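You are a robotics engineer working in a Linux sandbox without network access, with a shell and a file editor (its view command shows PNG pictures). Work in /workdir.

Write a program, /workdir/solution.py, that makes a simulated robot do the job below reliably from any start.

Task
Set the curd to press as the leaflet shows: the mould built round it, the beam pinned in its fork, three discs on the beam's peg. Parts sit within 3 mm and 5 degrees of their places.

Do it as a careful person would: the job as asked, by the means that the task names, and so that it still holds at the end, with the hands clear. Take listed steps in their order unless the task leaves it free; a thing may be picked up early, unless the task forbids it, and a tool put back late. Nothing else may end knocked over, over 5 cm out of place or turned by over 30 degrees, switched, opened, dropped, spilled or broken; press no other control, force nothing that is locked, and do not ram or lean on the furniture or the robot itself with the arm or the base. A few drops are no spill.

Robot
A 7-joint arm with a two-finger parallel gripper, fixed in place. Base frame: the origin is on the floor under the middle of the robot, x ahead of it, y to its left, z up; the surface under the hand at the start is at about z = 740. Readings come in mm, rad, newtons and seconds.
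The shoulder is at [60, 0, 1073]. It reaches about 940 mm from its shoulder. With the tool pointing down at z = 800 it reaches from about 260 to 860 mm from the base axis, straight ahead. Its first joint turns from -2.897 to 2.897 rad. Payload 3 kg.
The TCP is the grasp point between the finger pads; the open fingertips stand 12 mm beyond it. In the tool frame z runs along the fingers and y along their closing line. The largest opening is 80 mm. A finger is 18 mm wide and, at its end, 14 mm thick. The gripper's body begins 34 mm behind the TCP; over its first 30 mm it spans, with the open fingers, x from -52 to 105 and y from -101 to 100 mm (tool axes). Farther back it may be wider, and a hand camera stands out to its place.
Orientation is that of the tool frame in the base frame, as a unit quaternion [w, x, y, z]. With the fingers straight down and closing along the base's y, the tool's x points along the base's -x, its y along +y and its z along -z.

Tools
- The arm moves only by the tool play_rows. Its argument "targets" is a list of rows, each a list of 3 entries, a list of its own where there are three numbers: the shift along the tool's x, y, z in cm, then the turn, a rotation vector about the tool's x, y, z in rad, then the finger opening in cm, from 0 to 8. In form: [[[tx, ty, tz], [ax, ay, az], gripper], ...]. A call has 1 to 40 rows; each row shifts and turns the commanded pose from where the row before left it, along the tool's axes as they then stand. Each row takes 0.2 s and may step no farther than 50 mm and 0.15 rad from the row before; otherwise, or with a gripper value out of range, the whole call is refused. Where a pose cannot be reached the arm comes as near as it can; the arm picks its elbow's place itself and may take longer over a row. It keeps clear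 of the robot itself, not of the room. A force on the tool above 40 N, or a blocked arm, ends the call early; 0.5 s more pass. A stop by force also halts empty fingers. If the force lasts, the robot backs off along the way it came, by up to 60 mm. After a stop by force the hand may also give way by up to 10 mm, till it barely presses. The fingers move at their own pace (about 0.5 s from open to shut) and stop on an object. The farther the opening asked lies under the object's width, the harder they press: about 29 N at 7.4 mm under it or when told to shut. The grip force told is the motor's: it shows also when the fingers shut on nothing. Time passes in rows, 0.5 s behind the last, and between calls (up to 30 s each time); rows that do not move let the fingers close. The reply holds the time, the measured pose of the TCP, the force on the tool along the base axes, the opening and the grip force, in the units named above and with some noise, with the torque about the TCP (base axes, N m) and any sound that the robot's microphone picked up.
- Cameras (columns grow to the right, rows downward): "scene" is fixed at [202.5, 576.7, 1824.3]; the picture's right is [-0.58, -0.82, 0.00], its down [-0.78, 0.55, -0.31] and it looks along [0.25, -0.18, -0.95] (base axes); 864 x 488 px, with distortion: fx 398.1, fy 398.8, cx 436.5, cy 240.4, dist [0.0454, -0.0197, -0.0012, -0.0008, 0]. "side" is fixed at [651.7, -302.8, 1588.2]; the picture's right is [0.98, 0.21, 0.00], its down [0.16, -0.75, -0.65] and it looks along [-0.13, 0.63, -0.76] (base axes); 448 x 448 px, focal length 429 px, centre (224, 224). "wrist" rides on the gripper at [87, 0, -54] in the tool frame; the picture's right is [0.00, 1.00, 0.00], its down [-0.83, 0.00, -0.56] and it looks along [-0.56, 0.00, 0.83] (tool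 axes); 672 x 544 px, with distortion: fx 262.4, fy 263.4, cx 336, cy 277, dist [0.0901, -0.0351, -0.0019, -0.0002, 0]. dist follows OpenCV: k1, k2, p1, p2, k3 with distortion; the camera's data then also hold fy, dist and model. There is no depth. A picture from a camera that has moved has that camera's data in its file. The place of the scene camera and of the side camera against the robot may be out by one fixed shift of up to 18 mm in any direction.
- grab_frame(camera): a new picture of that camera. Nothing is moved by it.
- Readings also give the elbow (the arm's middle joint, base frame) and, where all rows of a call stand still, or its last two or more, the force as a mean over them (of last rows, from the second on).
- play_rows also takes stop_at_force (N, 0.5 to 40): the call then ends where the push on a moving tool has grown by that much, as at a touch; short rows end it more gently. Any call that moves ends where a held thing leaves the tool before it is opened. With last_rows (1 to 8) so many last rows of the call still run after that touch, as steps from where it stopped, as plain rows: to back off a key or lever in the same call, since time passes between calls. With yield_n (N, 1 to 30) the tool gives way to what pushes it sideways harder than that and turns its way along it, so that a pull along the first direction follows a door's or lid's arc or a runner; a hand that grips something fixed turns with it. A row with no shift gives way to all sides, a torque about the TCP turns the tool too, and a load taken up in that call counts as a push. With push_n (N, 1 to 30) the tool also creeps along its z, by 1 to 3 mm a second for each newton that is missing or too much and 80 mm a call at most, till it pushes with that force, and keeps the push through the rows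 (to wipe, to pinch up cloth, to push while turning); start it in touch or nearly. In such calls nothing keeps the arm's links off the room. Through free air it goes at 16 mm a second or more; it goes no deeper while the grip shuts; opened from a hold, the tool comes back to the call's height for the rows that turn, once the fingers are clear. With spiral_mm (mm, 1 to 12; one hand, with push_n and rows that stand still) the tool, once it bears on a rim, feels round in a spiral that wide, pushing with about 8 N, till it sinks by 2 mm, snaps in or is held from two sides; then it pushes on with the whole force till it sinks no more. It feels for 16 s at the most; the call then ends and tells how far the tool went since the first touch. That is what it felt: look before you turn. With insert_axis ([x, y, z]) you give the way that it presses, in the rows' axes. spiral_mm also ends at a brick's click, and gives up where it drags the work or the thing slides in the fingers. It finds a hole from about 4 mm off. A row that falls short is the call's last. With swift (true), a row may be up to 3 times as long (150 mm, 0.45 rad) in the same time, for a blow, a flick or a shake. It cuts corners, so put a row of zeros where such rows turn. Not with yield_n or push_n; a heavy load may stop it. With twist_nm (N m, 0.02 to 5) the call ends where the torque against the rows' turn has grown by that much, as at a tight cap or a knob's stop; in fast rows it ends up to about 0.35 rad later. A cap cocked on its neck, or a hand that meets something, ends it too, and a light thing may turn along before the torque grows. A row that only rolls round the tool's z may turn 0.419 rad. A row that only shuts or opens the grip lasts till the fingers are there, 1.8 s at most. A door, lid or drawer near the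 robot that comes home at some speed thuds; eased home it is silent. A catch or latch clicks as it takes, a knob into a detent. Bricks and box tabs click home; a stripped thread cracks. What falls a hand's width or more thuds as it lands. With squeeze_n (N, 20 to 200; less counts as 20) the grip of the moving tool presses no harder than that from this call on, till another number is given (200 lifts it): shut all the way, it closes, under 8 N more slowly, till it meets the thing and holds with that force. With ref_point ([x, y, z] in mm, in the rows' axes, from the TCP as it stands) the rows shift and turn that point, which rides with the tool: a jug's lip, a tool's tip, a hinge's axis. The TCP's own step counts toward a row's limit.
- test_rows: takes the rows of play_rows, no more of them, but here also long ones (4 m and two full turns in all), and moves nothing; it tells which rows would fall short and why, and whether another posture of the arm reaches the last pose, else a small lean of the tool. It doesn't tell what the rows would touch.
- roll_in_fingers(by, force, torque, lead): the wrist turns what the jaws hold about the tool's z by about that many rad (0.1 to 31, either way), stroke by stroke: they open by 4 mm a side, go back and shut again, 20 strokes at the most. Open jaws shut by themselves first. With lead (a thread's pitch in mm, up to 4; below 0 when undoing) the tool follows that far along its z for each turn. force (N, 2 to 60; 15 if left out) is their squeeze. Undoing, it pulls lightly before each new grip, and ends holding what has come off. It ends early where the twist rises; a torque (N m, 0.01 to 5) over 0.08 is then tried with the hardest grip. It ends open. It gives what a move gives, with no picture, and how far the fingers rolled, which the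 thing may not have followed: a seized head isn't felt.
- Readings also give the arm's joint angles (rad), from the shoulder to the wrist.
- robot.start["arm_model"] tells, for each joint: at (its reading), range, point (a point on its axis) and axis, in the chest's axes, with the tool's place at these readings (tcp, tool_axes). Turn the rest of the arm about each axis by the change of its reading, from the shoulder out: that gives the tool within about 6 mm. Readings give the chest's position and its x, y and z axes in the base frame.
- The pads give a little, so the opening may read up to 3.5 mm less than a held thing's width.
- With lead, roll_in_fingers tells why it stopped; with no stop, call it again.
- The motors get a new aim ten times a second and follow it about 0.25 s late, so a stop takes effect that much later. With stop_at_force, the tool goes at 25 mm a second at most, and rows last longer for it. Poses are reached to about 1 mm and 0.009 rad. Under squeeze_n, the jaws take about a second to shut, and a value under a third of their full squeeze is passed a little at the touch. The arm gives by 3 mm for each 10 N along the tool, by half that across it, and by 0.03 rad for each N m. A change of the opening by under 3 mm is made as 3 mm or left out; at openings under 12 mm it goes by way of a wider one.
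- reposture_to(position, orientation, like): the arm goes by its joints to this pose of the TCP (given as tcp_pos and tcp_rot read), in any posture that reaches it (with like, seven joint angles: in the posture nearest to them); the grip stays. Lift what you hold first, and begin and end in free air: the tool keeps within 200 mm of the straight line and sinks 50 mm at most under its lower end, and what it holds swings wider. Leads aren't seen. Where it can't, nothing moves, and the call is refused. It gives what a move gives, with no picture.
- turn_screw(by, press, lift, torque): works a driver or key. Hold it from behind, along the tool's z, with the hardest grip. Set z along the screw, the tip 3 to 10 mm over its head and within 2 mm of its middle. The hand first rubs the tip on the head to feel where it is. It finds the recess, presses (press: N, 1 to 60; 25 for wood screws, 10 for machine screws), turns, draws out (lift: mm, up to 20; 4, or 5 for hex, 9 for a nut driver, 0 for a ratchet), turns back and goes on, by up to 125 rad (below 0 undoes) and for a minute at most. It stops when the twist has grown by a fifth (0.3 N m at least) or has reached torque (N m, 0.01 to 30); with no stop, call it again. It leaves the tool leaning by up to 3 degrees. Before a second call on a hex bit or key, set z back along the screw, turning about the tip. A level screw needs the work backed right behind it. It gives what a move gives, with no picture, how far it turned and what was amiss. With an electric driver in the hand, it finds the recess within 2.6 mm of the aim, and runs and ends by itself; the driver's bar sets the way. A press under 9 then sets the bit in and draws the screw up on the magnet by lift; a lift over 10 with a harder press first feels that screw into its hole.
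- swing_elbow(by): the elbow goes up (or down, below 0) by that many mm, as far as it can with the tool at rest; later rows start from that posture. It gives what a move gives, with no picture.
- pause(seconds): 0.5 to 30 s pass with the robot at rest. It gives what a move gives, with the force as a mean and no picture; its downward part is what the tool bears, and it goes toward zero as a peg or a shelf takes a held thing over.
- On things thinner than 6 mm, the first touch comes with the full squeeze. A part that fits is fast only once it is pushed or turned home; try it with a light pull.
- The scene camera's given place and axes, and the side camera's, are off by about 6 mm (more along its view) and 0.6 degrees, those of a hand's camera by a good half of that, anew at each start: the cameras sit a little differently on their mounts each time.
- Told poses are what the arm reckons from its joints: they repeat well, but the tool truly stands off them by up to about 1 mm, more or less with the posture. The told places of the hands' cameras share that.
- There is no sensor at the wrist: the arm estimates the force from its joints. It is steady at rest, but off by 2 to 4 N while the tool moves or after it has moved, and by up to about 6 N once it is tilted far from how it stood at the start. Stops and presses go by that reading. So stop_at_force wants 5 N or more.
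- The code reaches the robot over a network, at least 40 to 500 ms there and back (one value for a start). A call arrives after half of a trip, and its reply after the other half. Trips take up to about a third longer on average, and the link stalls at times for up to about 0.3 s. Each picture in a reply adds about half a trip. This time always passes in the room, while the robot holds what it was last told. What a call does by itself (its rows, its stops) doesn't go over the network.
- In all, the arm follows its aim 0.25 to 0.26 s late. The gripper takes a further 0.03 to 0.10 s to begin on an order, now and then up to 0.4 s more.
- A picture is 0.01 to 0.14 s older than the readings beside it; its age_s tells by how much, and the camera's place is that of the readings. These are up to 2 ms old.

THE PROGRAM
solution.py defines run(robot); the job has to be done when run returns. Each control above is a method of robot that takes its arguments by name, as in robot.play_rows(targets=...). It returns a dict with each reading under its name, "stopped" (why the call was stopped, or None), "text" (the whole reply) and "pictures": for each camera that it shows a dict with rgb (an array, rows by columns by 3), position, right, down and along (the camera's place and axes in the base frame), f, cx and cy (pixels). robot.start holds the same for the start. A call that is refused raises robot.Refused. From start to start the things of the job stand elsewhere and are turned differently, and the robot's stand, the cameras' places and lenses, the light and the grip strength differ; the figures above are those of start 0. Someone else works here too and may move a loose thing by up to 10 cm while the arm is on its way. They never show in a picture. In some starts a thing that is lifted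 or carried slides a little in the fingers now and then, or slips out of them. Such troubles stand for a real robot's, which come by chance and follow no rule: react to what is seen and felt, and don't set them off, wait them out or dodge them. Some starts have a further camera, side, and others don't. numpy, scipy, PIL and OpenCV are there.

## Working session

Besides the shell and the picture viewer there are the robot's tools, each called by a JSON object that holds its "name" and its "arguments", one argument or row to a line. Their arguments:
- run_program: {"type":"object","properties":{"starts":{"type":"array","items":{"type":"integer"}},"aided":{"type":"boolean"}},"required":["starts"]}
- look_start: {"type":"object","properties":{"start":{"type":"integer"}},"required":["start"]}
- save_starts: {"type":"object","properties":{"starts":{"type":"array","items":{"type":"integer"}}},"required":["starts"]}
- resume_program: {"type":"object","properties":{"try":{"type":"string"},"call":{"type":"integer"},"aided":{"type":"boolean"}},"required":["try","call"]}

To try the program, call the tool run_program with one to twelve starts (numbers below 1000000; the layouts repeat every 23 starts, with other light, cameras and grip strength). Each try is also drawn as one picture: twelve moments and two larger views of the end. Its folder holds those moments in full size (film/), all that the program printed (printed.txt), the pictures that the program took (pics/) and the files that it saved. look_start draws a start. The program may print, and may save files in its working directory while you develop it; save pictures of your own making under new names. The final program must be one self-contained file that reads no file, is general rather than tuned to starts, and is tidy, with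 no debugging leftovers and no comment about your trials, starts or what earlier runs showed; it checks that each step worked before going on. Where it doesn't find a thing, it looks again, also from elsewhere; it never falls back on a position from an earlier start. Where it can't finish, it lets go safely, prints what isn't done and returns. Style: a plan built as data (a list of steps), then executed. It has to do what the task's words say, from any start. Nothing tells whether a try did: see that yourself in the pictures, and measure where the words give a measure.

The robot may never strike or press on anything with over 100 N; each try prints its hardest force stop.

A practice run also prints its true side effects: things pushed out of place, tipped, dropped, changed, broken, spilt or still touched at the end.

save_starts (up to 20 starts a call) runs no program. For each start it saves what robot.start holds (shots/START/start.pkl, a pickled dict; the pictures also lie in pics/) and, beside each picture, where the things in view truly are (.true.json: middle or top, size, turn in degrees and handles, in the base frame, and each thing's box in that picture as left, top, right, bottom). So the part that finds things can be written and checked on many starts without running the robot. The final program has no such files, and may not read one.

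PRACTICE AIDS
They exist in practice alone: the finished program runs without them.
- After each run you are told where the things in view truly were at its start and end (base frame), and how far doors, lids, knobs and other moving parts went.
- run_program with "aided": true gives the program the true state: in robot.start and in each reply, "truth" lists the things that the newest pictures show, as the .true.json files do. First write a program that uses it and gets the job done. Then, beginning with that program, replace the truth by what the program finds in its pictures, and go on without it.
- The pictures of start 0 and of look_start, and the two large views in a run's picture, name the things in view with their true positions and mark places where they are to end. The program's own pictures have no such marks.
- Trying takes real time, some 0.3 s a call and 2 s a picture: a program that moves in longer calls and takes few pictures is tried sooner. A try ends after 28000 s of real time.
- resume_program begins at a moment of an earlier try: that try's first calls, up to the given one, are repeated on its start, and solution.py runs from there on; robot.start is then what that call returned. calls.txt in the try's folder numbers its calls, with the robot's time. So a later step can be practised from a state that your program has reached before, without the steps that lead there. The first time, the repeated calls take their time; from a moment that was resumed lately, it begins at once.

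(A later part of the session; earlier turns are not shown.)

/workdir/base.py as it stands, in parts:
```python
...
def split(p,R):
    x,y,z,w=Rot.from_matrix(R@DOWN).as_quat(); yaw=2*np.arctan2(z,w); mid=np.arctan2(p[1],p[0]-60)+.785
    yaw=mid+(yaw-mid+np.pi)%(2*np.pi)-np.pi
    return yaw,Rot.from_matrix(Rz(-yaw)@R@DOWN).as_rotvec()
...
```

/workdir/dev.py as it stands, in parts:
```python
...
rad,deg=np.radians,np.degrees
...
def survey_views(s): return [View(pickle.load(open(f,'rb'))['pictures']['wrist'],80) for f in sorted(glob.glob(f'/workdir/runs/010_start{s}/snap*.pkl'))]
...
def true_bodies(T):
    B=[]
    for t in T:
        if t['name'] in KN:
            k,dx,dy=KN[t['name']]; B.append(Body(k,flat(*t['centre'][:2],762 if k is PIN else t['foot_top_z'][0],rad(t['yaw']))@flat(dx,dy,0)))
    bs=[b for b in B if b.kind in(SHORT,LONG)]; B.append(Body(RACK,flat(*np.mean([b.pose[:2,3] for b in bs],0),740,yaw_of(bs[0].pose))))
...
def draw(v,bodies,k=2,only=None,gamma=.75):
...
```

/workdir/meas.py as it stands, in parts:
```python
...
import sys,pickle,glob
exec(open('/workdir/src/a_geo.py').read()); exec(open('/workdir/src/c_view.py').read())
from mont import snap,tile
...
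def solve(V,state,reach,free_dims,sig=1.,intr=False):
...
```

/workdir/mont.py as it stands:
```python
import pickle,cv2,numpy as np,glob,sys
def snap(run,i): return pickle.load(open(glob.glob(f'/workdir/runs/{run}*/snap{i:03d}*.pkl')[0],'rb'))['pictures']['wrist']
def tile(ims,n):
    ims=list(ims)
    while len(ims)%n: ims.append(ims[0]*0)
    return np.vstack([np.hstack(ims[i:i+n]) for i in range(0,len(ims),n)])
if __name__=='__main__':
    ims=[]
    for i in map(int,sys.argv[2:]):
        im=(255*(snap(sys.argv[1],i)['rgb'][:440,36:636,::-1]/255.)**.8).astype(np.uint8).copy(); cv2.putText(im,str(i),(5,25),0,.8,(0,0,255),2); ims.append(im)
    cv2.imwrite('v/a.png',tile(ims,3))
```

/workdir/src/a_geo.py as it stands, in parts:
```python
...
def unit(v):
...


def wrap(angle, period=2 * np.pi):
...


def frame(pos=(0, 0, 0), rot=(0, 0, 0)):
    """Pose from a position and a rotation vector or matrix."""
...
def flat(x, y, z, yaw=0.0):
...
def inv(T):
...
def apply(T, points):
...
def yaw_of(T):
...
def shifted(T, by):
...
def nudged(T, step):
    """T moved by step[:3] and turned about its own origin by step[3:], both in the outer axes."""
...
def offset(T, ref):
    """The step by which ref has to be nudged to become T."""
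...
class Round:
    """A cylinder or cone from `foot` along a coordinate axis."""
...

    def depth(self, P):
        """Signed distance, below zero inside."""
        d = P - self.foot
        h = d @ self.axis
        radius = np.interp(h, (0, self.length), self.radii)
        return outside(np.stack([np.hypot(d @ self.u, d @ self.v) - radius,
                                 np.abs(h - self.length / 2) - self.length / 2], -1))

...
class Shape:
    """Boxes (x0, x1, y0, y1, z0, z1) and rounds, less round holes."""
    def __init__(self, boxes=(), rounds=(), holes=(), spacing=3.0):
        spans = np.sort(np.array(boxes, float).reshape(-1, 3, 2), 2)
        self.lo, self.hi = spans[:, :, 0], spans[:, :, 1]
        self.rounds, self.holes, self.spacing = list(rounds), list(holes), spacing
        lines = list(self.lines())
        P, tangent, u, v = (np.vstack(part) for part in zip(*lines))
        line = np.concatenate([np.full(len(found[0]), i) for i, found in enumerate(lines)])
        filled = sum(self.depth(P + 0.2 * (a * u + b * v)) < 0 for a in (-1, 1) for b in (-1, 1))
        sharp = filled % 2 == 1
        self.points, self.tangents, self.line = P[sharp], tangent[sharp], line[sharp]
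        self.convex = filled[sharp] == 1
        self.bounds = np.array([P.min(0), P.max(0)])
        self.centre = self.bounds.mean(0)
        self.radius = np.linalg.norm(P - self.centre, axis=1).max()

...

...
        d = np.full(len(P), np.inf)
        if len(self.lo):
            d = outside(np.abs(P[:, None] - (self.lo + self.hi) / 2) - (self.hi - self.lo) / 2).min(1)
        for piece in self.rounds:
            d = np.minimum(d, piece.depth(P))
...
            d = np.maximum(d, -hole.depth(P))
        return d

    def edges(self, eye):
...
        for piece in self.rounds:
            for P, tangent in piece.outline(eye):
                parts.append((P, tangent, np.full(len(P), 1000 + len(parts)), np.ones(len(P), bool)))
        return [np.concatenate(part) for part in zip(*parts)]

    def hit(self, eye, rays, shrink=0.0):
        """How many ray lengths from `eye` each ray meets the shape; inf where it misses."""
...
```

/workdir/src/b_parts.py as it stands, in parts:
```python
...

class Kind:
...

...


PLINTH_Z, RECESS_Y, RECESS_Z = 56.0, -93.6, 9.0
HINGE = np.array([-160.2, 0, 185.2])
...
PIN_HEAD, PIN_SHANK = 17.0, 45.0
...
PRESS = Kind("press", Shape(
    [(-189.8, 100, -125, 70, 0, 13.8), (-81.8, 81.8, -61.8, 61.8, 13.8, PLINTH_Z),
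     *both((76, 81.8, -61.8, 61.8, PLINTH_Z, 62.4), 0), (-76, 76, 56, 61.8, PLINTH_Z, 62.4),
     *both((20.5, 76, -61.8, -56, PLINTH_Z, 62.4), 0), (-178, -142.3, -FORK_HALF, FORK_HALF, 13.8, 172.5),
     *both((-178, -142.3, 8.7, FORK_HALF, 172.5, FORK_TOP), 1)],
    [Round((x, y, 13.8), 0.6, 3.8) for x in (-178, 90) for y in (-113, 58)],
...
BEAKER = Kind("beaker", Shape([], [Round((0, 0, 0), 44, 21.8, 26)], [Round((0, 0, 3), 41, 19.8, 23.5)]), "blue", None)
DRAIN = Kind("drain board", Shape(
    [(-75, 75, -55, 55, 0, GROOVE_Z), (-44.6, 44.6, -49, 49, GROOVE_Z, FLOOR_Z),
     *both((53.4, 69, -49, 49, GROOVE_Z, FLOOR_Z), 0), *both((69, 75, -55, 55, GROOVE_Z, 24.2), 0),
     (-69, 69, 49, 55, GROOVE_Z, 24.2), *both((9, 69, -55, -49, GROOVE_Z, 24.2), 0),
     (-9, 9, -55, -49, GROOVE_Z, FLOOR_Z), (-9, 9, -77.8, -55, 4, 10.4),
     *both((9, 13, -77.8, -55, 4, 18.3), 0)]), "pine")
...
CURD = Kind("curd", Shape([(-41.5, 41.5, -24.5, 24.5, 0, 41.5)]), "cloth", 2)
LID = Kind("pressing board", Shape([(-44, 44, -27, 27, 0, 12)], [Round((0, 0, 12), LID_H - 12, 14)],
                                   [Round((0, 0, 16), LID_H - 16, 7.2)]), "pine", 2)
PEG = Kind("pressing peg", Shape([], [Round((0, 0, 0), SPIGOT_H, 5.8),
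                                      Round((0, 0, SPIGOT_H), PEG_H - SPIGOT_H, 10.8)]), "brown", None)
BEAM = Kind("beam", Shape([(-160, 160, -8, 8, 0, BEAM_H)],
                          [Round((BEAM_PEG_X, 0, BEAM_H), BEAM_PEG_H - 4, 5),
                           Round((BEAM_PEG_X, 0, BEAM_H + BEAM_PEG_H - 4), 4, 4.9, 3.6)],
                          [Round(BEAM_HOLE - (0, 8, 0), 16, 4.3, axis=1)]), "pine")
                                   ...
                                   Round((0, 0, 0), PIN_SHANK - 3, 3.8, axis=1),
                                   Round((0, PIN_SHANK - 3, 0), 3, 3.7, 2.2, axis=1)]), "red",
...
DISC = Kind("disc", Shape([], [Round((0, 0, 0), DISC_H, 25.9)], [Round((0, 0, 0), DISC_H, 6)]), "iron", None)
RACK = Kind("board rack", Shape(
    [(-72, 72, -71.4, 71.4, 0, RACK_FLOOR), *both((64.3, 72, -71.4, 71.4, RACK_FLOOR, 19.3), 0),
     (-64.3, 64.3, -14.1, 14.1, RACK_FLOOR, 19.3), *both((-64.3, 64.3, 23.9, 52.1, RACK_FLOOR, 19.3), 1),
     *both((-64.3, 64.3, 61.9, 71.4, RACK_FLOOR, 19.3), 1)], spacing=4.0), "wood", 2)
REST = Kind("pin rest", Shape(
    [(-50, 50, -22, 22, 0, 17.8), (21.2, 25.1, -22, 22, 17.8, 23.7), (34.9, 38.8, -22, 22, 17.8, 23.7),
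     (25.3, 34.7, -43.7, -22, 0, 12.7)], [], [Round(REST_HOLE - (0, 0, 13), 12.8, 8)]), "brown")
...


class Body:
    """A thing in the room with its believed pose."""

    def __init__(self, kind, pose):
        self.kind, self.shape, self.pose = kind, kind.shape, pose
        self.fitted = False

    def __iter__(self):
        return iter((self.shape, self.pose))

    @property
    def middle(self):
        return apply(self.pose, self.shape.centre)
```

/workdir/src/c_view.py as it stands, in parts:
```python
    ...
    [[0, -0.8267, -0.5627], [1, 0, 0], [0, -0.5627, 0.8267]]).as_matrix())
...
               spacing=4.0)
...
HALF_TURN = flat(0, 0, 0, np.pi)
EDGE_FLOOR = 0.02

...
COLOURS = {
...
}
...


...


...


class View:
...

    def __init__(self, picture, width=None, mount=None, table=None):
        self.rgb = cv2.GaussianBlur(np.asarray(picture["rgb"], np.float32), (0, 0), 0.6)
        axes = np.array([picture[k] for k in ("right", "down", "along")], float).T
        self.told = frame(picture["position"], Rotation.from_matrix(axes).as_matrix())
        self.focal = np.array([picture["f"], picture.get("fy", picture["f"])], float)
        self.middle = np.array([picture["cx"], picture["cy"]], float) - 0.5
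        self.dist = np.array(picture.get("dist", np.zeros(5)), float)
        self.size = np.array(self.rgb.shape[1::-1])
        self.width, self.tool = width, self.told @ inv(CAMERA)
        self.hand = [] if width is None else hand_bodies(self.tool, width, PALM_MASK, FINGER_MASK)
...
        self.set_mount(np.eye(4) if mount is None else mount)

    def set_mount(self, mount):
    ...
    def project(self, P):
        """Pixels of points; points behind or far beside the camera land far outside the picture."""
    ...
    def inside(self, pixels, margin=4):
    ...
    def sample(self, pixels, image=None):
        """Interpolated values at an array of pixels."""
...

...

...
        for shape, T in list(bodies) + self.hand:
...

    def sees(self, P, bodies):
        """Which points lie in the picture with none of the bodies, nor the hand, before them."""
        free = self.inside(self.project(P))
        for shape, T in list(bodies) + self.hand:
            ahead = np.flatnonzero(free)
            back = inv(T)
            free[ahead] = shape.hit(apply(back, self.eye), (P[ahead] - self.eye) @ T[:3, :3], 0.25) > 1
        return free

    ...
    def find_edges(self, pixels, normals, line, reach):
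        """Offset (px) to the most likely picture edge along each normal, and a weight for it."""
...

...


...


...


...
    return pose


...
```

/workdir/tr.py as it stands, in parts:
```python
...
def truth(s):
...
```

```bash
cd /workdir; python3 - <<'E'
s=open('src/c_view.py').read()
s=s.replace('''PIXEL_ORIGIN = -0.5
EDGE_FLOOR = 0.02
''','').replace("float) + PIXEL_ORIGIN","float) - 0.5")
s=s.replace('''HALF_TURN = flat(0, 0, 0, np.pi)
''','''HALF_TURN = flat(0, 0, 0, np.pi)
EDGE_FLOOR = 0.02

# Each colour as ranges of warmth (log red over blue), greenness and log brightness, relative to the table's.
ANY = (-9, 9)
COLOURS = {
    "table": ((-0.2, 0.16), (-0.06, 0.06), ANY),
    "blue": ((-9, -0.22), ANY, ANY),
    "wood": ((0.48, 9), (-0.15, 0.115), ANY),
    "pine": ((0.56, 9), (0.022, 0.115), ANY),
    "brown": ((0.42, 9), (-0.15, 0.02), (-9, 0.1)),
    "cloth": ((0.3, 0.62), (0.022, 0.1), (-0.75, 9)),
    "iron": ((0.15, 0.42), (-0.045, 0.03), (-9, -0.22)),
    "red": ((0.5, 9), (-9, -0.19), ANY),
    "paper": ((0.2, 0.55), (-0.04, 0.04), (-0.3, 9)),
}
COLOUR_BLUR = (0.08, 0.02, 0.15)
''')
s=s.replace('''FINGER = Shape([(-11.5, 11.5, -0.6, 17, -13, 13.5), (-13, 13, 0, 23, -24, -6), (-14, 14, 0, 32, -40, -19)])
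PALM = Shape([(-30, 21, -104, 104, -100, -33)])
''','''FINGER = Shape([(-9.5, 9.5, 0, 14.5, -8, 12), (-10.5, 10.5, 1, 20, -20, -8), (-11.5, 11.5, 1, 27, -35, -20)],
               spacing=4.0)
FINGER_MASK = Shape([(-10.7, 10.7, -1.5, 15.5, -10, 12.8), (-12, 12, 0, 22, -24, -6), (-13.5, 13.5, 0, 31, -40, -19)])
PALM = Shape([(-18.5, 18.5, -102, 102, -100, -34), (-52, -18.5, -45, 45, -100, -43), (18.5, 108, -20, 20, -100, -45)],
             spacing=7.0)
PALM_MASK = Shape([(-19, 19.5, -103, 103, -100, -33)])
''')
s=s.replace('''def hand_bodies(tool, width):
    return [(PALM, tool)] + [(FINGER, tool @ side @ flat(0, width / 2, 0)) for side in (np.eye(4), HALF_TURN)]
''','''def hand_bodies(tool, width, palm=PALM, finger=FINGER):
    return [(palm, tool)] + [(finger, tool @ side @ flat(0, width / 2, 0)) for side in (np.eye(4), HALF_TURN)]


def table_colour(views):
    """Log colour of the table: the bluest large area of the pictures."""
    logs = np.log(np.vstack([view.rgb[::6, ::6].reshape(-1, 3) for view in views]) + 8)
    blueness = logs[:, 2] - logs[:, 0]
    return np.median(logs[np.abs(blueness - np.percentile(blueness, 90)) < 0.08], axis=0)
''')
s=s.replace("hand_bodies(self.tool, width)\n","hand_bodies(self.tool, width, PALM_MASK, FINGER_MASK)\n        self.table, self.maps = table, {}\n")
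s=s.replace("width=None, mount=None):","width=None, mount=None, table=None):")
s=s.replace('''    def sees(self''','''    def colour(self, name):
        """How well each pixel has the named colour, from 0 to 1."""
        if name not in self.maps:
            red, green, blue = cv2.split(np.log(cv2.GaussianBlur(self.rgb, (0, 0), 0.8) + 8) - np.float32(self.table))
            fit = np.ones_like(red)
            features = (red - blue, green - (red + blue) / 2, (red + green + blue) / 3)
            for value, (low, high), blur in zip(features, COLOURS[name], COLOUR_BLUR):
                fit *= np.clip(np.minimum(value - low, high - value) / blur + 0.5, 0, 1)
            self.maps[name] = fit
        return self.maps[name]

    def cover(self, bodies):
        """Mask of the pixels that the bodies or the hand cover."""
        grid = np.mgrid[1:self.size[0]:3, 1:self.size[1]:3].T
        rays, covered = self.rays(grid), np.zeros(grid[..., 0].size, bool)
        for shape, T in list(bodies) + self.hand:
            covered |= np.isfinite(shape.hit(apply(inv(T), self.eye), rays @ T[:3, :3], -1.5))
        return cv2.resize(np.float32(covered).reshape(grid.shape[:2]), None, fx=3, fy=3)

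    def sees(self''')
s=s.rstrip()+'''


ON_TABLE = (20, 20, 0.7, 0.002, 0.002, 0.3)


def visible_edges(view, shape, pose, others):
    """The shape's edge points (in its own frame) that the view shows, with tangents, lines and weights."""
    P, tangents, line, convex = shape.edges(apply(inv(pose), view.eye))
    world = apply(pose, P)
    seen = view.sees(world, [(shape, pose), *others])
    seen &= np.abs((unit(world - view.eye) * (tangents @ pose[:3, :3].T)).sum(1)) < 0.97
    return P[seen], tangents[seen], line[seen], np.where(convex[seen], 1.0, 0.25)


def edge_terms(view, pose, edges, reach):
    """Places of the edge points, their misfits (px), weights, and the misfits' change per mm of shift."""
    P, tangents, line, weight = edges
    P = apply(pose, P)
    pixels, normals = view.normals(P, tangents @ pose[:3, :3].T)
    misfit, trust = view.find_edges(pixels, normals, line, reach)
    slope = ((view.project(P[:, None] + 0.05 * np.eye(3)) - pixels[:, None]) * normals[:, None]).sum(2) / 0.05
    return P, misfit, weight * trust / (1 + (misfit / (0.45 * reach)) ** 2) ** 2, slope


def refine(shape, start, views, others, spread=ON_TABLE, reaches=(6, 4, 3, 2, 2), axes=None, prior=None):
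    """Fit a shape's edges to the pictures. `spread` is how far the pose may be from the prior, along `axes`."""
    turn = np.kron(np.eye(2), np.eye(3) if axes is None else axes[:3, :3])
    stiffness = turn @ np.diag(1 / np.square(spread)) @ turn.T
    pose, prior, edges = start, start if prior is None else prior, []
    for i, reach in enumerate(reaches):
        if i in (0, len(reaches) - 2):
            edges = [visible_edges(view, shape, pose, others) for view in views]
        H, g = stiffness.copy(), -stiffness @ offset(pose, prior)
        for view, seen in zip(views, edges):
            if len(seen[0]) > 3:
                P, misfit, weight, slope = edge_terms(view, pose, seen, reach)
                J = np.c_[slope, np.cross(P - pose[:3, 3], slope)]
                H += J.T @ (J * weight[:, None])
                g += J.T @ (weight * misfit)
        pose = nudged(pose, np.linalg.solve(H, g))
    return pose


def support(shape, pose, views, others, slack=1.0):
    """The share of the shape's visible edges that the pictures confirm, and how many points were visible."""
    found = total = 0.0
    for view in views:
        P, tangents, line, weight = visible_edges(view, shape, pose, others)
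        if len(P) > 3:
            pixels, normals = view.normals(apply(pose, P), tangents @ pose[:3, :3].T)
            misfit, trust = view.find_edges(pixels, normals, line, int(slack) + 1)
            found += (weight * np.minimum(2 * trust, 1) * (np.abs(misfit) < slack)).sum()
            total += weight.sum()
    return found / max(total, 1), total


def colour_share(kind, pose, views, others):
    """The share of a thing's visible surface that has its colour, and how many points were visible."""
    shares = []
    for view in views:
        eye, rays = apply(inv(pose), view.eye), kind.core - apply(inv(pose), view.eye)
        surface = apply(pose, eye + rays * np.minimum(kind.patch.hit(eye, rays), 1)[:, None])
        surface = surface[view.sees(surface, [(kind.shape, pose), *others])]
        shares.extend(view.sample(view.project(surface), view.colour(kind.colour)))
    return (np.mean(shares) if shares else 0.0), len(shares)


def calibrate(shape, pose, views, others, mount):
    """Fit a fixed shape's pose together with the way the hand camera sits on its mount."""
    stiffness = np.diag(1 / np.square((20, 20, 3, 0.002, 0.002, 0.3, 4, 4, 4, 0.01, 0.01, 0.01)))
    prior = pose
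    for reach in (8, 7, 6, 5, 4, 3, 3, 2, 2, 2):
        H, g = stiffness.copy(), -stiffness @ np.r_[offset(pose, prior), offset(mount, np.eye(4))]
        for view in views:
            view.set_mount(mount)
            seen = visible_edges(view, shape, pose, others)
            if len(seen[0]) > 3:
                P, misfit, weight, slope = edge_terms(view, pose, seen, reach)
                local = slope @ view.pose[:3, :3]
                J = np.c_[slope, np.cross(P - pose[:3, 3], slope), -local, -np.cross(apply(inv(view.pose), P), local)]
                H += 0.2 * J.T @ (J * weight[:, None])
                g += 0.2 * J.T @ (weight * misfit)
        step = np.linalg.solve(H, g)
        pose, mount = nudged(pose, step[:6]), mount @ frame(step[6:9], step[9:])
    for view in views:
        view.set_mount(mount)
    return pose, mount


'''
open('src/c_view.py','w').write(s)

s=open('src/a_geo.py').read()
s=s.replace('''        """Points, tangents and line numbers of all creases and of the outlines seen from `eye`."""
        parts = [(self.points, self.tangents, self.line)]''','''        """Points, tangents, line numbers and convexity of all creases and of the outlines seen from `eye`."""
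        parts = [(self.points, self.tangents, self.line, self.convex)]''')
s=s.replace("np.full(len(P), 1000 + len(parts))))","np.full(len(P), 1000 + len(parts)), np.ones(len(P), bool)))")
s=s.replace('''    def depth(self, P):
        """Signed distance of points from the surface, below zero inside."""''','''    def depth(self, P, solid=False):
        """Signed distance of points from the surface, below zero inside; `solid` fills the holes."""''').replace("for hole in self.holes:\n            d = np.max","for hole in () if solid else self.holes:\n            d = np.max")
s=s.replace("self.sharp = filled","sharp = filled").replace("self.sharp","sharp")
open('src/a_geo.py','w').write(s)

s=open('src/b_parts.py').read()
a=s.index("class Kind"); b=s.index("PLINTH_Z, REC")
s=s[:a]+'''class Kind:
    """A sort of thing. It looks the same after 1 / `symmetry` of a turn (None: any); `patch` has its colour."""

    def __init__(self, name, shape, colour, symmetry=1, patch=None):
        self.name, self.shape, self.colour, self.patch = name, shape, colour, patch or shape
        self.round, self.symmetry = symmetry is None, symmetry or 1
        low, high = self.patch.bounds
        P = np.random.default_rng(0).uniform(low, high, (4000, 3))
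        self.core = P[self.patch.depth(P, solid=True) < -1][:150]


'''+s[b:]
s=s.replace('"oak"','"brown"').replace('spacing=4.0), "walnut", 2)','spacing=4.0), "wood", 2)').replace('"walnut"','"brown"')
s=s.replace('''3.7, 2.2, axis=1)]), "red")''','''3.7, 2.2, axis=1)]), "red",
           patch=Shape([], [Round((0, -PIN_HEAD, 0), PIN_HEAD, 9.4, axis=1)]))''')
s=s.replace('''

class Body''','''LEAFLET = Kind("leaflet", Shape([(-211, 211, 0, 3, 0, 300)], spacing=10.0), "paper")
LEAFLET_LEAN = frame((0, 0, 3), (-0.52, 0, 0))


class Body''')
open('src/b_parts.py','w').write(s)
E
cat > src/d_find.py <<'E'
# ---------------------------------------------------------------- finding things

TABLE_Z = 740.0
CELL = 2.5
UPRIGHT = np.eye(4)


class Search:
    """Looks for things in a set of views, inside a rectangle (x0, y0, x1, y1) of the table."""

    def __init__(self, views, area, known):
        self.views, self.known = views, []
        self.grid = np.stack(np.meshgrid(np.arange(area[0], area[2], CELL), np.arange(area[1], area[3], CELL)), -1)
        self.covers = [view.cover([]) for view in views]
        for body in known:
            self.add(body)

    def add(self, body):
        """Take a thing as known, so that its pixels count for nothing else."""
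        self.known.append(body)
        self.covers = [np.maximum(cover, view.cover([body])) for view, cover in zip(self.views, self.covers)]

    def plan_view(self, colour, heights):
        """Map of the columns that show the colour at all of the heights."""
        total, count = np.zeros(self.grid.shape[:2], np.float32), np.full(self.grid.shape[:2], 0.05, np.float32)
        coarse = np.float32(self.grid[::4, ::4])
        place = np.float32(np.stack(np.meshgrid(*[np.arange(n) / 4 for n in self.grid.shape[1::-1]]), -1))
        for view, cover in zip(self.views, self.covers):
            fit, free = 1.0, 1.0
            for z in heights:
                pixels = np.float32(view.project(np.dstack([coarse, np.full(coarse.shape[:2], z)])))
                pixels = cv2.remap(pixels, place, None, cv2.INTER_LINEAR, borderMode=cv2.BORDER_REPLICATE)
                fit = np.minimum(fit, cv2.remap(view.colour(colour), pixels, None, cv2.INTER_LINEAR))
                free = np.minimum(free, 1 - cv2.remap(cover, pixels, None, cv2.INTER_LINEAR, borderValue=1))
            total += fit * free
            count += free
        return total / count

    def peaks(self, plan, weigh, radius, turns, number):
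        """Best (score, x, y, yaw) of a template on the map; `weigh` gives it for points in its own frame."""
        half = int(radius / CELL) + 1
        cells = np.stack(np.meshgrid(*[np.arange(-half, half + 1) * CELL] * 2), -1)
        scores = np.array([cv2.filter2D(plan, -1, np.float32(weigh(cells @ flat(0, 0, 0, yaw)[:2, :2])),
                                        borderType=cv2.BORDER_CONSTANT) for yaw in turns])
        best, found = scores.max(0), []
        for _ in range(number):
            row, col = np.unravel_index(best.argmax(), best.shape)
            if best[row, col] < 0.25:
                break
            around = np.s_[max(row - 3, 0):row + 4, max(col - 3, 0):col + 4]
            local = scores[(slice(None),) + around].reshape(len(turns), -1)
            found.append([(top, *self.grid[around].reshape(-1, 2)[cell], yaw)
                          for top, cell, yaw in zip(local.max(1), local.argmax(1), turns)
                          if top > best[row, col] - 0.06])
            best[np.linalg.norm(self.grid - self.grid[row, col], axis=2) < 0.6 * radius] = 0
        return found

    def guesses(self, kind, lie, level, number):
        """For each likely place, the poses in which the kind, lying as `lie` on `level`, fits the colours."""
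        corners = apply(lie, kind.patch.points)
        middle = (corners.min(0) + corners.max(0))[:2] / 2
        radius = np.linalg.norm(corners[:, :2] - middle, axis=1).max() + 14
        steps = np.arange(-radius, radius, 1.5)
        cells = np.stack(np.meshgrid(steps, steps), -1).reshape(-1, 2) + middle
        heights = np.linspace(corners[:, 2].min() + 1, corners[:, 2].max() - 1, 24 if radius > 100 else 10)
        slices = np.array([kind.patch.depth(apply(inv(lie), np.c_[cells, np.full(len(cells), z)]), solid=True) < 0
                           for z in heights])
        wide = slices.sum(1) > 0.6 * slices.sum(1).max()
        print_ = np.uint8(slices[wide].any(0)).reshape(len(steps), -1)
        away = cv2.distanceTransform(1 - print_, cv2.DIST_L2, 3) * 1.5

        def weigh(P):
            gap = cv2.remap(away, np.float32((P + radius) / 1.5), None, cv2.INTER_LINEAR, borderValue=99)
            inner, halo = gap < 0.5, (gap > 3) & (gap < 11)
            return inner / inner.sum() - 0.8 * halo / halo.sum()

        upright = abs(lie[2, 2]) > 0.99
        span = 2 * np.pi / (kind.symmetry if upright else 1)
        turns = [0.0] if kind.round and upright else np.linspace(0, span, int(span / min(8 / radius, 0.2)), False)
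        plan = self.plan_view(kind.colour, level + heights[wide][[0, -1]])
        return [[flat(x, y, level, yaw) @ shifted(lie, (*-middle, 0)) for _, x, y, yaw in place]
                for place in self.peaks(plan, weigh, radius, turns, number)]

    def best_views(self, point, number=3):
        """The views that show the point most nearly and squarely."""
        shown = [view for view in self.views if view.inside(view.project(point), 15)]
        return sorted(shown, key=lambda view: np.linalg.norm(view.eye - point))[:number]

    def confirm(self, kind, poses, spread=ON_TABLE):
        """Refine the most promising of the poses: (score from 0 to 1, pose)."""
        views = self.best_views(apply(poses[0], kind.shape.centre))
        if len(poses) > 3:
            poses = sorted(poses, key=lambda T: -support(kind.shape, T, views[:2], self.known, 2.5)[0])[:3]
        poses = [refine(kind.shape, T, views, self.known, spread) for T in poses]
        return max(((evidence(kind, T, views, self.known), T) for T in poses), key=lambda pair: pair[0])

    def candidates(self, kind, lies=(UPRIGHT,), level=TABLE_Z, number=2):
        """All (score, pose) worth a look, the best first."""
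        found = [self.confirm(kind, poses) for lie in lies for poses in self.guesses(kind, lie, level, number)]
        return sorted(found, key=lambda pair: -pair[0])

    def leaflet(self):
        """The leaflet by its lower edge: paper behind a straight line, table before it and at its ends."""
        def weigh(P):
            x, y = np.abs(P[..., 0]), P[..., 1]
            inner, front = (x < 205) & (y > 4) & (y < 22), (x < 205) & (y < -6) & (y > -24)
            ends = (x > 225) & (x < 260) & (y > 0) & (y < 16)
            return inner / inner.sum() - 0.5 * front / front.sum() - 0.6 * ends / ends.sum()

        plan = self.plan_view("paper", [TABLE_Z + 3])
        places = self.peaks(plan, weigh, 262, np.linspace(0, 2 * np.pi, 120, False), 4)
        found = [self.confirm(LEAFLET, [flat(x, y, TABLE_Z, yaw) @ LEAFLET_LEAN for _, x, y, yaw in place],
                              (30, 30, 3, 0.02, 0.02, 0.3)) for place in places]
        return sorted(found, key=lambda pair: -pair[0])


def evidence(kind, pose, views, others):
    """From 0 to 1: how well edges and colour in the views agree with the thing lying at this pose."""
    edges, count = support(kind.shape, pose, views, others, 2.5 if kind is CURD else 1.0)
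    return edges * colour_share(kind, pose, views, others)[0] * min(count / 20, 1)


E
cat > t_find.py <<'E'
from dev import *
ims=[]
for s in map(int,sys.argv[1:]):
    t0=time.time(); V=survey_views(s); tab=table_colour(V)
    for v in V: v.table=tab
    TB=true_bodies(truth(s)); S=Search(V,(-120,-450,1050,1000),[]); out=[]
    c=S.candidates(PRESS); P,M=calibrate(PRESS.shape,c[0][1],V,[],np.eye(4)); S.add(Body(PRESS,P))
    out.append('press %s ->%.2f'%(np.round([x[0] for x in c],2),evidence(PRESS,P,V,[]))); 
    c=S.leaflet(); out.append('leaf %s %s'%(np.round([x[0] for x in c],2),offset(inv(flat(*c[0][1][:2,3],740,yaw_of(c[0][1])))@c[0][1],np.eye(4))[2:4].round(3))); S.add(Body(LEAFLET,c[0][1]))
    for k,n in ((DRAIN,1),(BEAM,1),(RACK,1),(REST,1),(LID,1),(CURD,1),(BEAKER,1),(DISC,3),(PEG,1)):
        c=S.candidates(k,number=n+1); e=[]
        for sc,T in c[:n]:
            S.add(Body(k,T)); tb=min((b for b in TB if b.kind is k),key=lambda b:np.linalg.norm(b.pose[:3,3]-T[:3,3]))
            e.append('%.1f'%np.linalg.norm((tb.pose-T)[:2,3])+('' if k.round else '/%.0f'%deg(wrap(yaw_of(T)-yaw_of(tb.pose),2*np.pi/k.symmetry))))
        out.append('%s %s e%s'%(k.name[-5:],np.round([x[0] for x in c],2),','.join(e)))
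    print(s,'%.0fs'%(time.time()-t0),' | '.join(out)); ims.append(cv2.resize(draw(V[2],S.known),(672,544),interpolation=cv2.INTER_AREA))
cv2.imwrite('v/a.png',tile(ims[:4],2))
E
export OMP_NUM_THREADS=1 OPENBLAS_NUM_THREADS=1; python3 t_find.py 0 1 2 3 4 5 6 7 8 9 10 11
```

```text
0 12s press [0.32 0.21] ->0.43 | leaf [0.08 0.03 0.02 0.01] [ 2.956 -0.518] | board [0.77 0.19] e2.4/-0 | beam [0.81 0.43] e1.8/-1 |  rack [0.41 0.28] e2.7/1 |  rest [0.59] e4.6/180 | board [] e | curd [0.89 0.44] e2.2/-1 | eaker [0.57] e2.8 | disc [0.93 0.87 0.73 0.2 ] e2.9,2.5,2.7 | g peg [0.85 0.26] e2.9
1 12s press [0.48 0.11] ->0.51 | leaf [0.08 0.06 0.01 0.  ] [ 3.083 -0.517] | board [0.95 0.12] e1.0/-0 | beam [0.95 0.4 ] e0.7/-0 |  rack [0.64 0.16] e1.5/0 |  rest [0.83 0.3 ] e0.6/-0 | board [0.84 0.15] e0.2/-0 | curd [0.97 0.37] e0.3/1 | eaker [0.65] e0.5 | disc [0.96 0.95 0.94 0.09] e0.3,0.8,0.3 | g peg [0.86 0.33] e0.6
2 12s press [0.46 0.13] ->0.49 | leaf [0.46 0.05 0.01 0.  ] [ 0.548 -0.506] | board [0.27 0.11] e18.6/60 | beam [0.83 0.37] e1.3/0 |  rack [0.69 0.2 ] e1.4/0 |  rest [0.54 0.3 ] e1.0/-179 | board [0.97 0.31] e0.6/0 | curd [0.95 0.44] e1.1/-1 | eaker [0.82 0.07] e1.8 | disc [0.95 0.94 0.91 0.14] e1.4,0.6,1.8 | g peg [0.82 0.2 ] e1.5
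3 11s press [0.45 0.12] ->0.56 | leaf [0.4  0.05 0.01 0.  ] [ 3.006 -0.52 ] | board [0.94 0.1 ] e3.1/-0 | beam [0.91 0.43] e1.9/1 |  rack [0.75 0.15] e2.6/1 |  rest [0.8  0.29] e2.5/-0 | board [0.93 0.27] e1.0/0 | curd [0.94 0.48] e1.9/-2 | eaker [0.75] e1.7 | disc [0.97 0.96 0.95 0.3 ] e1.7,0.8,0.9 | g peg [0.86 0.22] e1.0
4 12s press [0.34 0.11] ->0.55 | leaf [0.47 0.04 0.   0.  ] [-1.66 -0.52] | board [0.08 0.03] e200.2/167 | beam [0.91 0.32] e1.5/0 |  rack [0.27] e49.4/1 |  rest [0.5  0.33] e1.4/-180 | board [0.88 0.34] e1.0/-0 | curd [0.86 0.34] e1.4/1 | eaker [0.66] e1.2 | disc [0.96 0.95 0.9  0.13] e1.9,1.4,1.4 | g peg [0.87] e1.4
5 12s press [0.44 0.16] ->0.44 | leaf [0.03 0.03 0.   0.  ] [ 2.937 -0.52 ] | board [0.89 0.16] e1.4/0 | beam [0.93 0.43] e1.1/0 |  rack [0.59 0.12] e1.5/1 |  rest [0.42 0.15] e16.6/-0 | board [0.75 0.28] e2.1/0 | curd [] e | eaker [0.77] e1.2 | disc [0.94 0.91 0.18 0.1 ] e1.8,1.7,716.6 | g peg [0.84] e1.9
6 12s press [0.62 0.1 ] ->0.61 | leaf [0.32 0.03 0.02 0.  ] [-2.915 -0.518] | board [0.21] e28.9/36 | beam [0.85 0.41] e1.3/0 |  rack [0.71 0.1 ] e2.0/-0 |  rest [0.88 0.34] e3.5/-1 | board [0.9  0.12] e3.2/0 | curd [0.95 0.35] e2.7/1 | eaker [0.67] e2.2 | disc [0.93 0.92 0.92 0.17] e1.5,2.3,2.3 | g peg [0.26] e255.0
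7 13s press [0.38 0.13] ->0.48 | leaf [0.29 0.03 0.   0.  ] [-0.914 -0.52 ] | board [0.92 0.13] e2.5/-0 | beam [0.89 0.46] e1.8/-0 |  rack [0.7 0.2] e2.5/-0 |  rest [0.55 0.37] e1.6/180 | board [0.93 0.32] e1.7/-0 | curd [0.91 0.39] e1.6/-1 | eaker [0.56] e1.0 | disc [0.95 0.26 0.19 0.14] e1.6,727.1,686.4 | g peg [0.82] e1.5
8 13s press [0.43 0.11] ->0.47 | leaf [0.47 0.04 0.   0.  ] [ 0.542 -0.522] | board [0.9  0.15] e0.9/0 | beam [0.93 0.42] e0.9/-0 |  rack [0.59 0.12] e1.1/0 |  rest [0.51 0.28] e2.1/180 | board [0.98 0.2 ] e1.6/1 | curd [0.87 0.19] e0.7/0 | eaker [0.81] e0.8 | disc [0.96 0.94 0.91 0.07] e0.6,1.0,1.5 | g peg [0.86 0.27] e1.3
9 13s press [0.27 0.13] ->0.42 | leaf [0.47 0.06 0.04 0.01] [ 2.994 -0.52 ] | board [0.34 0.13] e10.7/-173 | beam [0.87 0.5 ] e2.0/1 |  rack [0.45 0.19] e3.0/-1 |  rest [0.37 0.28] e1.5/179 | board [0.63 0.19] e2.7/0 | curd [0.89 0.41] e1.9/-1 | eaker [0.42] e4.2 | disc [0.79 0.56 0.5  0.17] e1.6,1.6,4.7 | g peg [0.38 0.15] e149.7
10 14s press [0.22 0.12] ->0.26 | leaf [0.04 0.03 0.   0.  ] [ 3.209 -0.53 ] | board [0.31 0.16] e24.7/-180 | beam [0.92 0.5 ] e3.4/0 |  rack [0.3  0.14] e44.3/3 |  rest [0.51 0.25] e3.8/-180 | board [] e | curd [0.78 0.54] e0.6/6 | eaker [0.77] e3.9 | disc [0.94 0.93 0.93 0.3 ] e2.5,2.6,3.3 | g peg [0.88 0.54] e4.2
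11 12s press [0.36] ->0.56 | leaf [0.43 0.07 0.   0.  ] [ 2.271 -0.519] | board [0.9  0.13] e2.6/-0 | beam [0.8  0.36] e1.0/1 |  rack [0.4  0.16] e9.1/-1 |  rest [0.72 0.26] e1.5/-1 | board [0.92 0.28] e2.5/0 | curd [0.76] e5.7/4 | eaker [0.58] e2.0 | disc [0.9  0.88 0.87 0.2 ] e1.7,2.6,3.1 | g peg [0.27 0.22] e290.9
```

```bash
cd /workdir; ls -la; ls src runs | head -60; wc -l src/*.py *.py
```

```text
total 116
drwxr-xr-x  8 agent agent 4096 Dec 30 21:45 .
drwxr-xr-x 22 root  root  4096 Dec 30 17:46 ..
-rw-r--r--  1 agent agent 2210 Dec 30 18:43 base.py
-rw-r--r--  1 agent agent  667 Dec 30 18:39 cam.py
-rw-r--r--  1 agent agent  225 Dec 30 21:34 collect.py
-rw-r--r--  1 agent agent 1510 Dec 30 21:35 cstat.py
-rw-r--r--  1 agent agent 1556 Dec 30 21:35 dev.py
-rw-r--r--  1 agent agent  743 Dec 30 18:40 leaf.py
-rw-r--r--  1 agent agent 9142 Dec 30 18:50 meas.pkl
-rw-r--r--  1 agent agent 9104 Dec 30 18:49 meas.py
-rw-r--r--  1 agent agent 9748 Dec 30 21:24 meas2.pkl
-rw-r--r--  1 agent agent 1064 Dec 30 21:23 meas2.py
-rw-r--r--  1 agent agent  588 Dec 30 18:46 mont.py
drwxr-xr-x  2 agent agent 4096 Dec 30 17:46 pics
drwxr-xr-x 21 agent agent 4096 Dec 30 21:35 runs
drwxr-xr-x 25 agent agent 4096 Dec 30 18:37 shots
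-rw-r--r--  1 agent agent 2435 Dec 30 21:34 solution.py
drwxr-xr-x  2 agent agent 4096 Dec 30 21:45 src
drwxr-xr-x  3 agent agent 4096 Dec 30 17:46 start0
-rw-r--r--  1 agent agent 1302 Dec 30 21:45 t_find.py
-rw-r--r--  1 agent agent  835 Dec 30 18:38 tr.py
drwxr-xr-x  2 agent agent 4096 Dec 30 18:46 v
runs:
003_start16
004_start0
005_start15
006_start15
007_start15
008_start15
009_start15
010_start0
010_start1
010_start10
010_start11
010_start2
010_start3
010_start4
010_start5
010_start6
010_start7
010_start8
010_start9

src:
a_geo.py
b_parts.py
c_view.py
d_find.py
  181 src/a_geo.py
   94 src/b_parts.py
  237 src/c_view.py
  122 src/d_find.py
   40 base.py
   13 cam.py
    6 collect.py
   20 cstat.py
   22 dev.py
   10 leaf.py
  102 meas.py
   16 meas2.py
   11 mont.py
   46 solution.py
   17 t_find.py
   14 tr.py
  951 total
```

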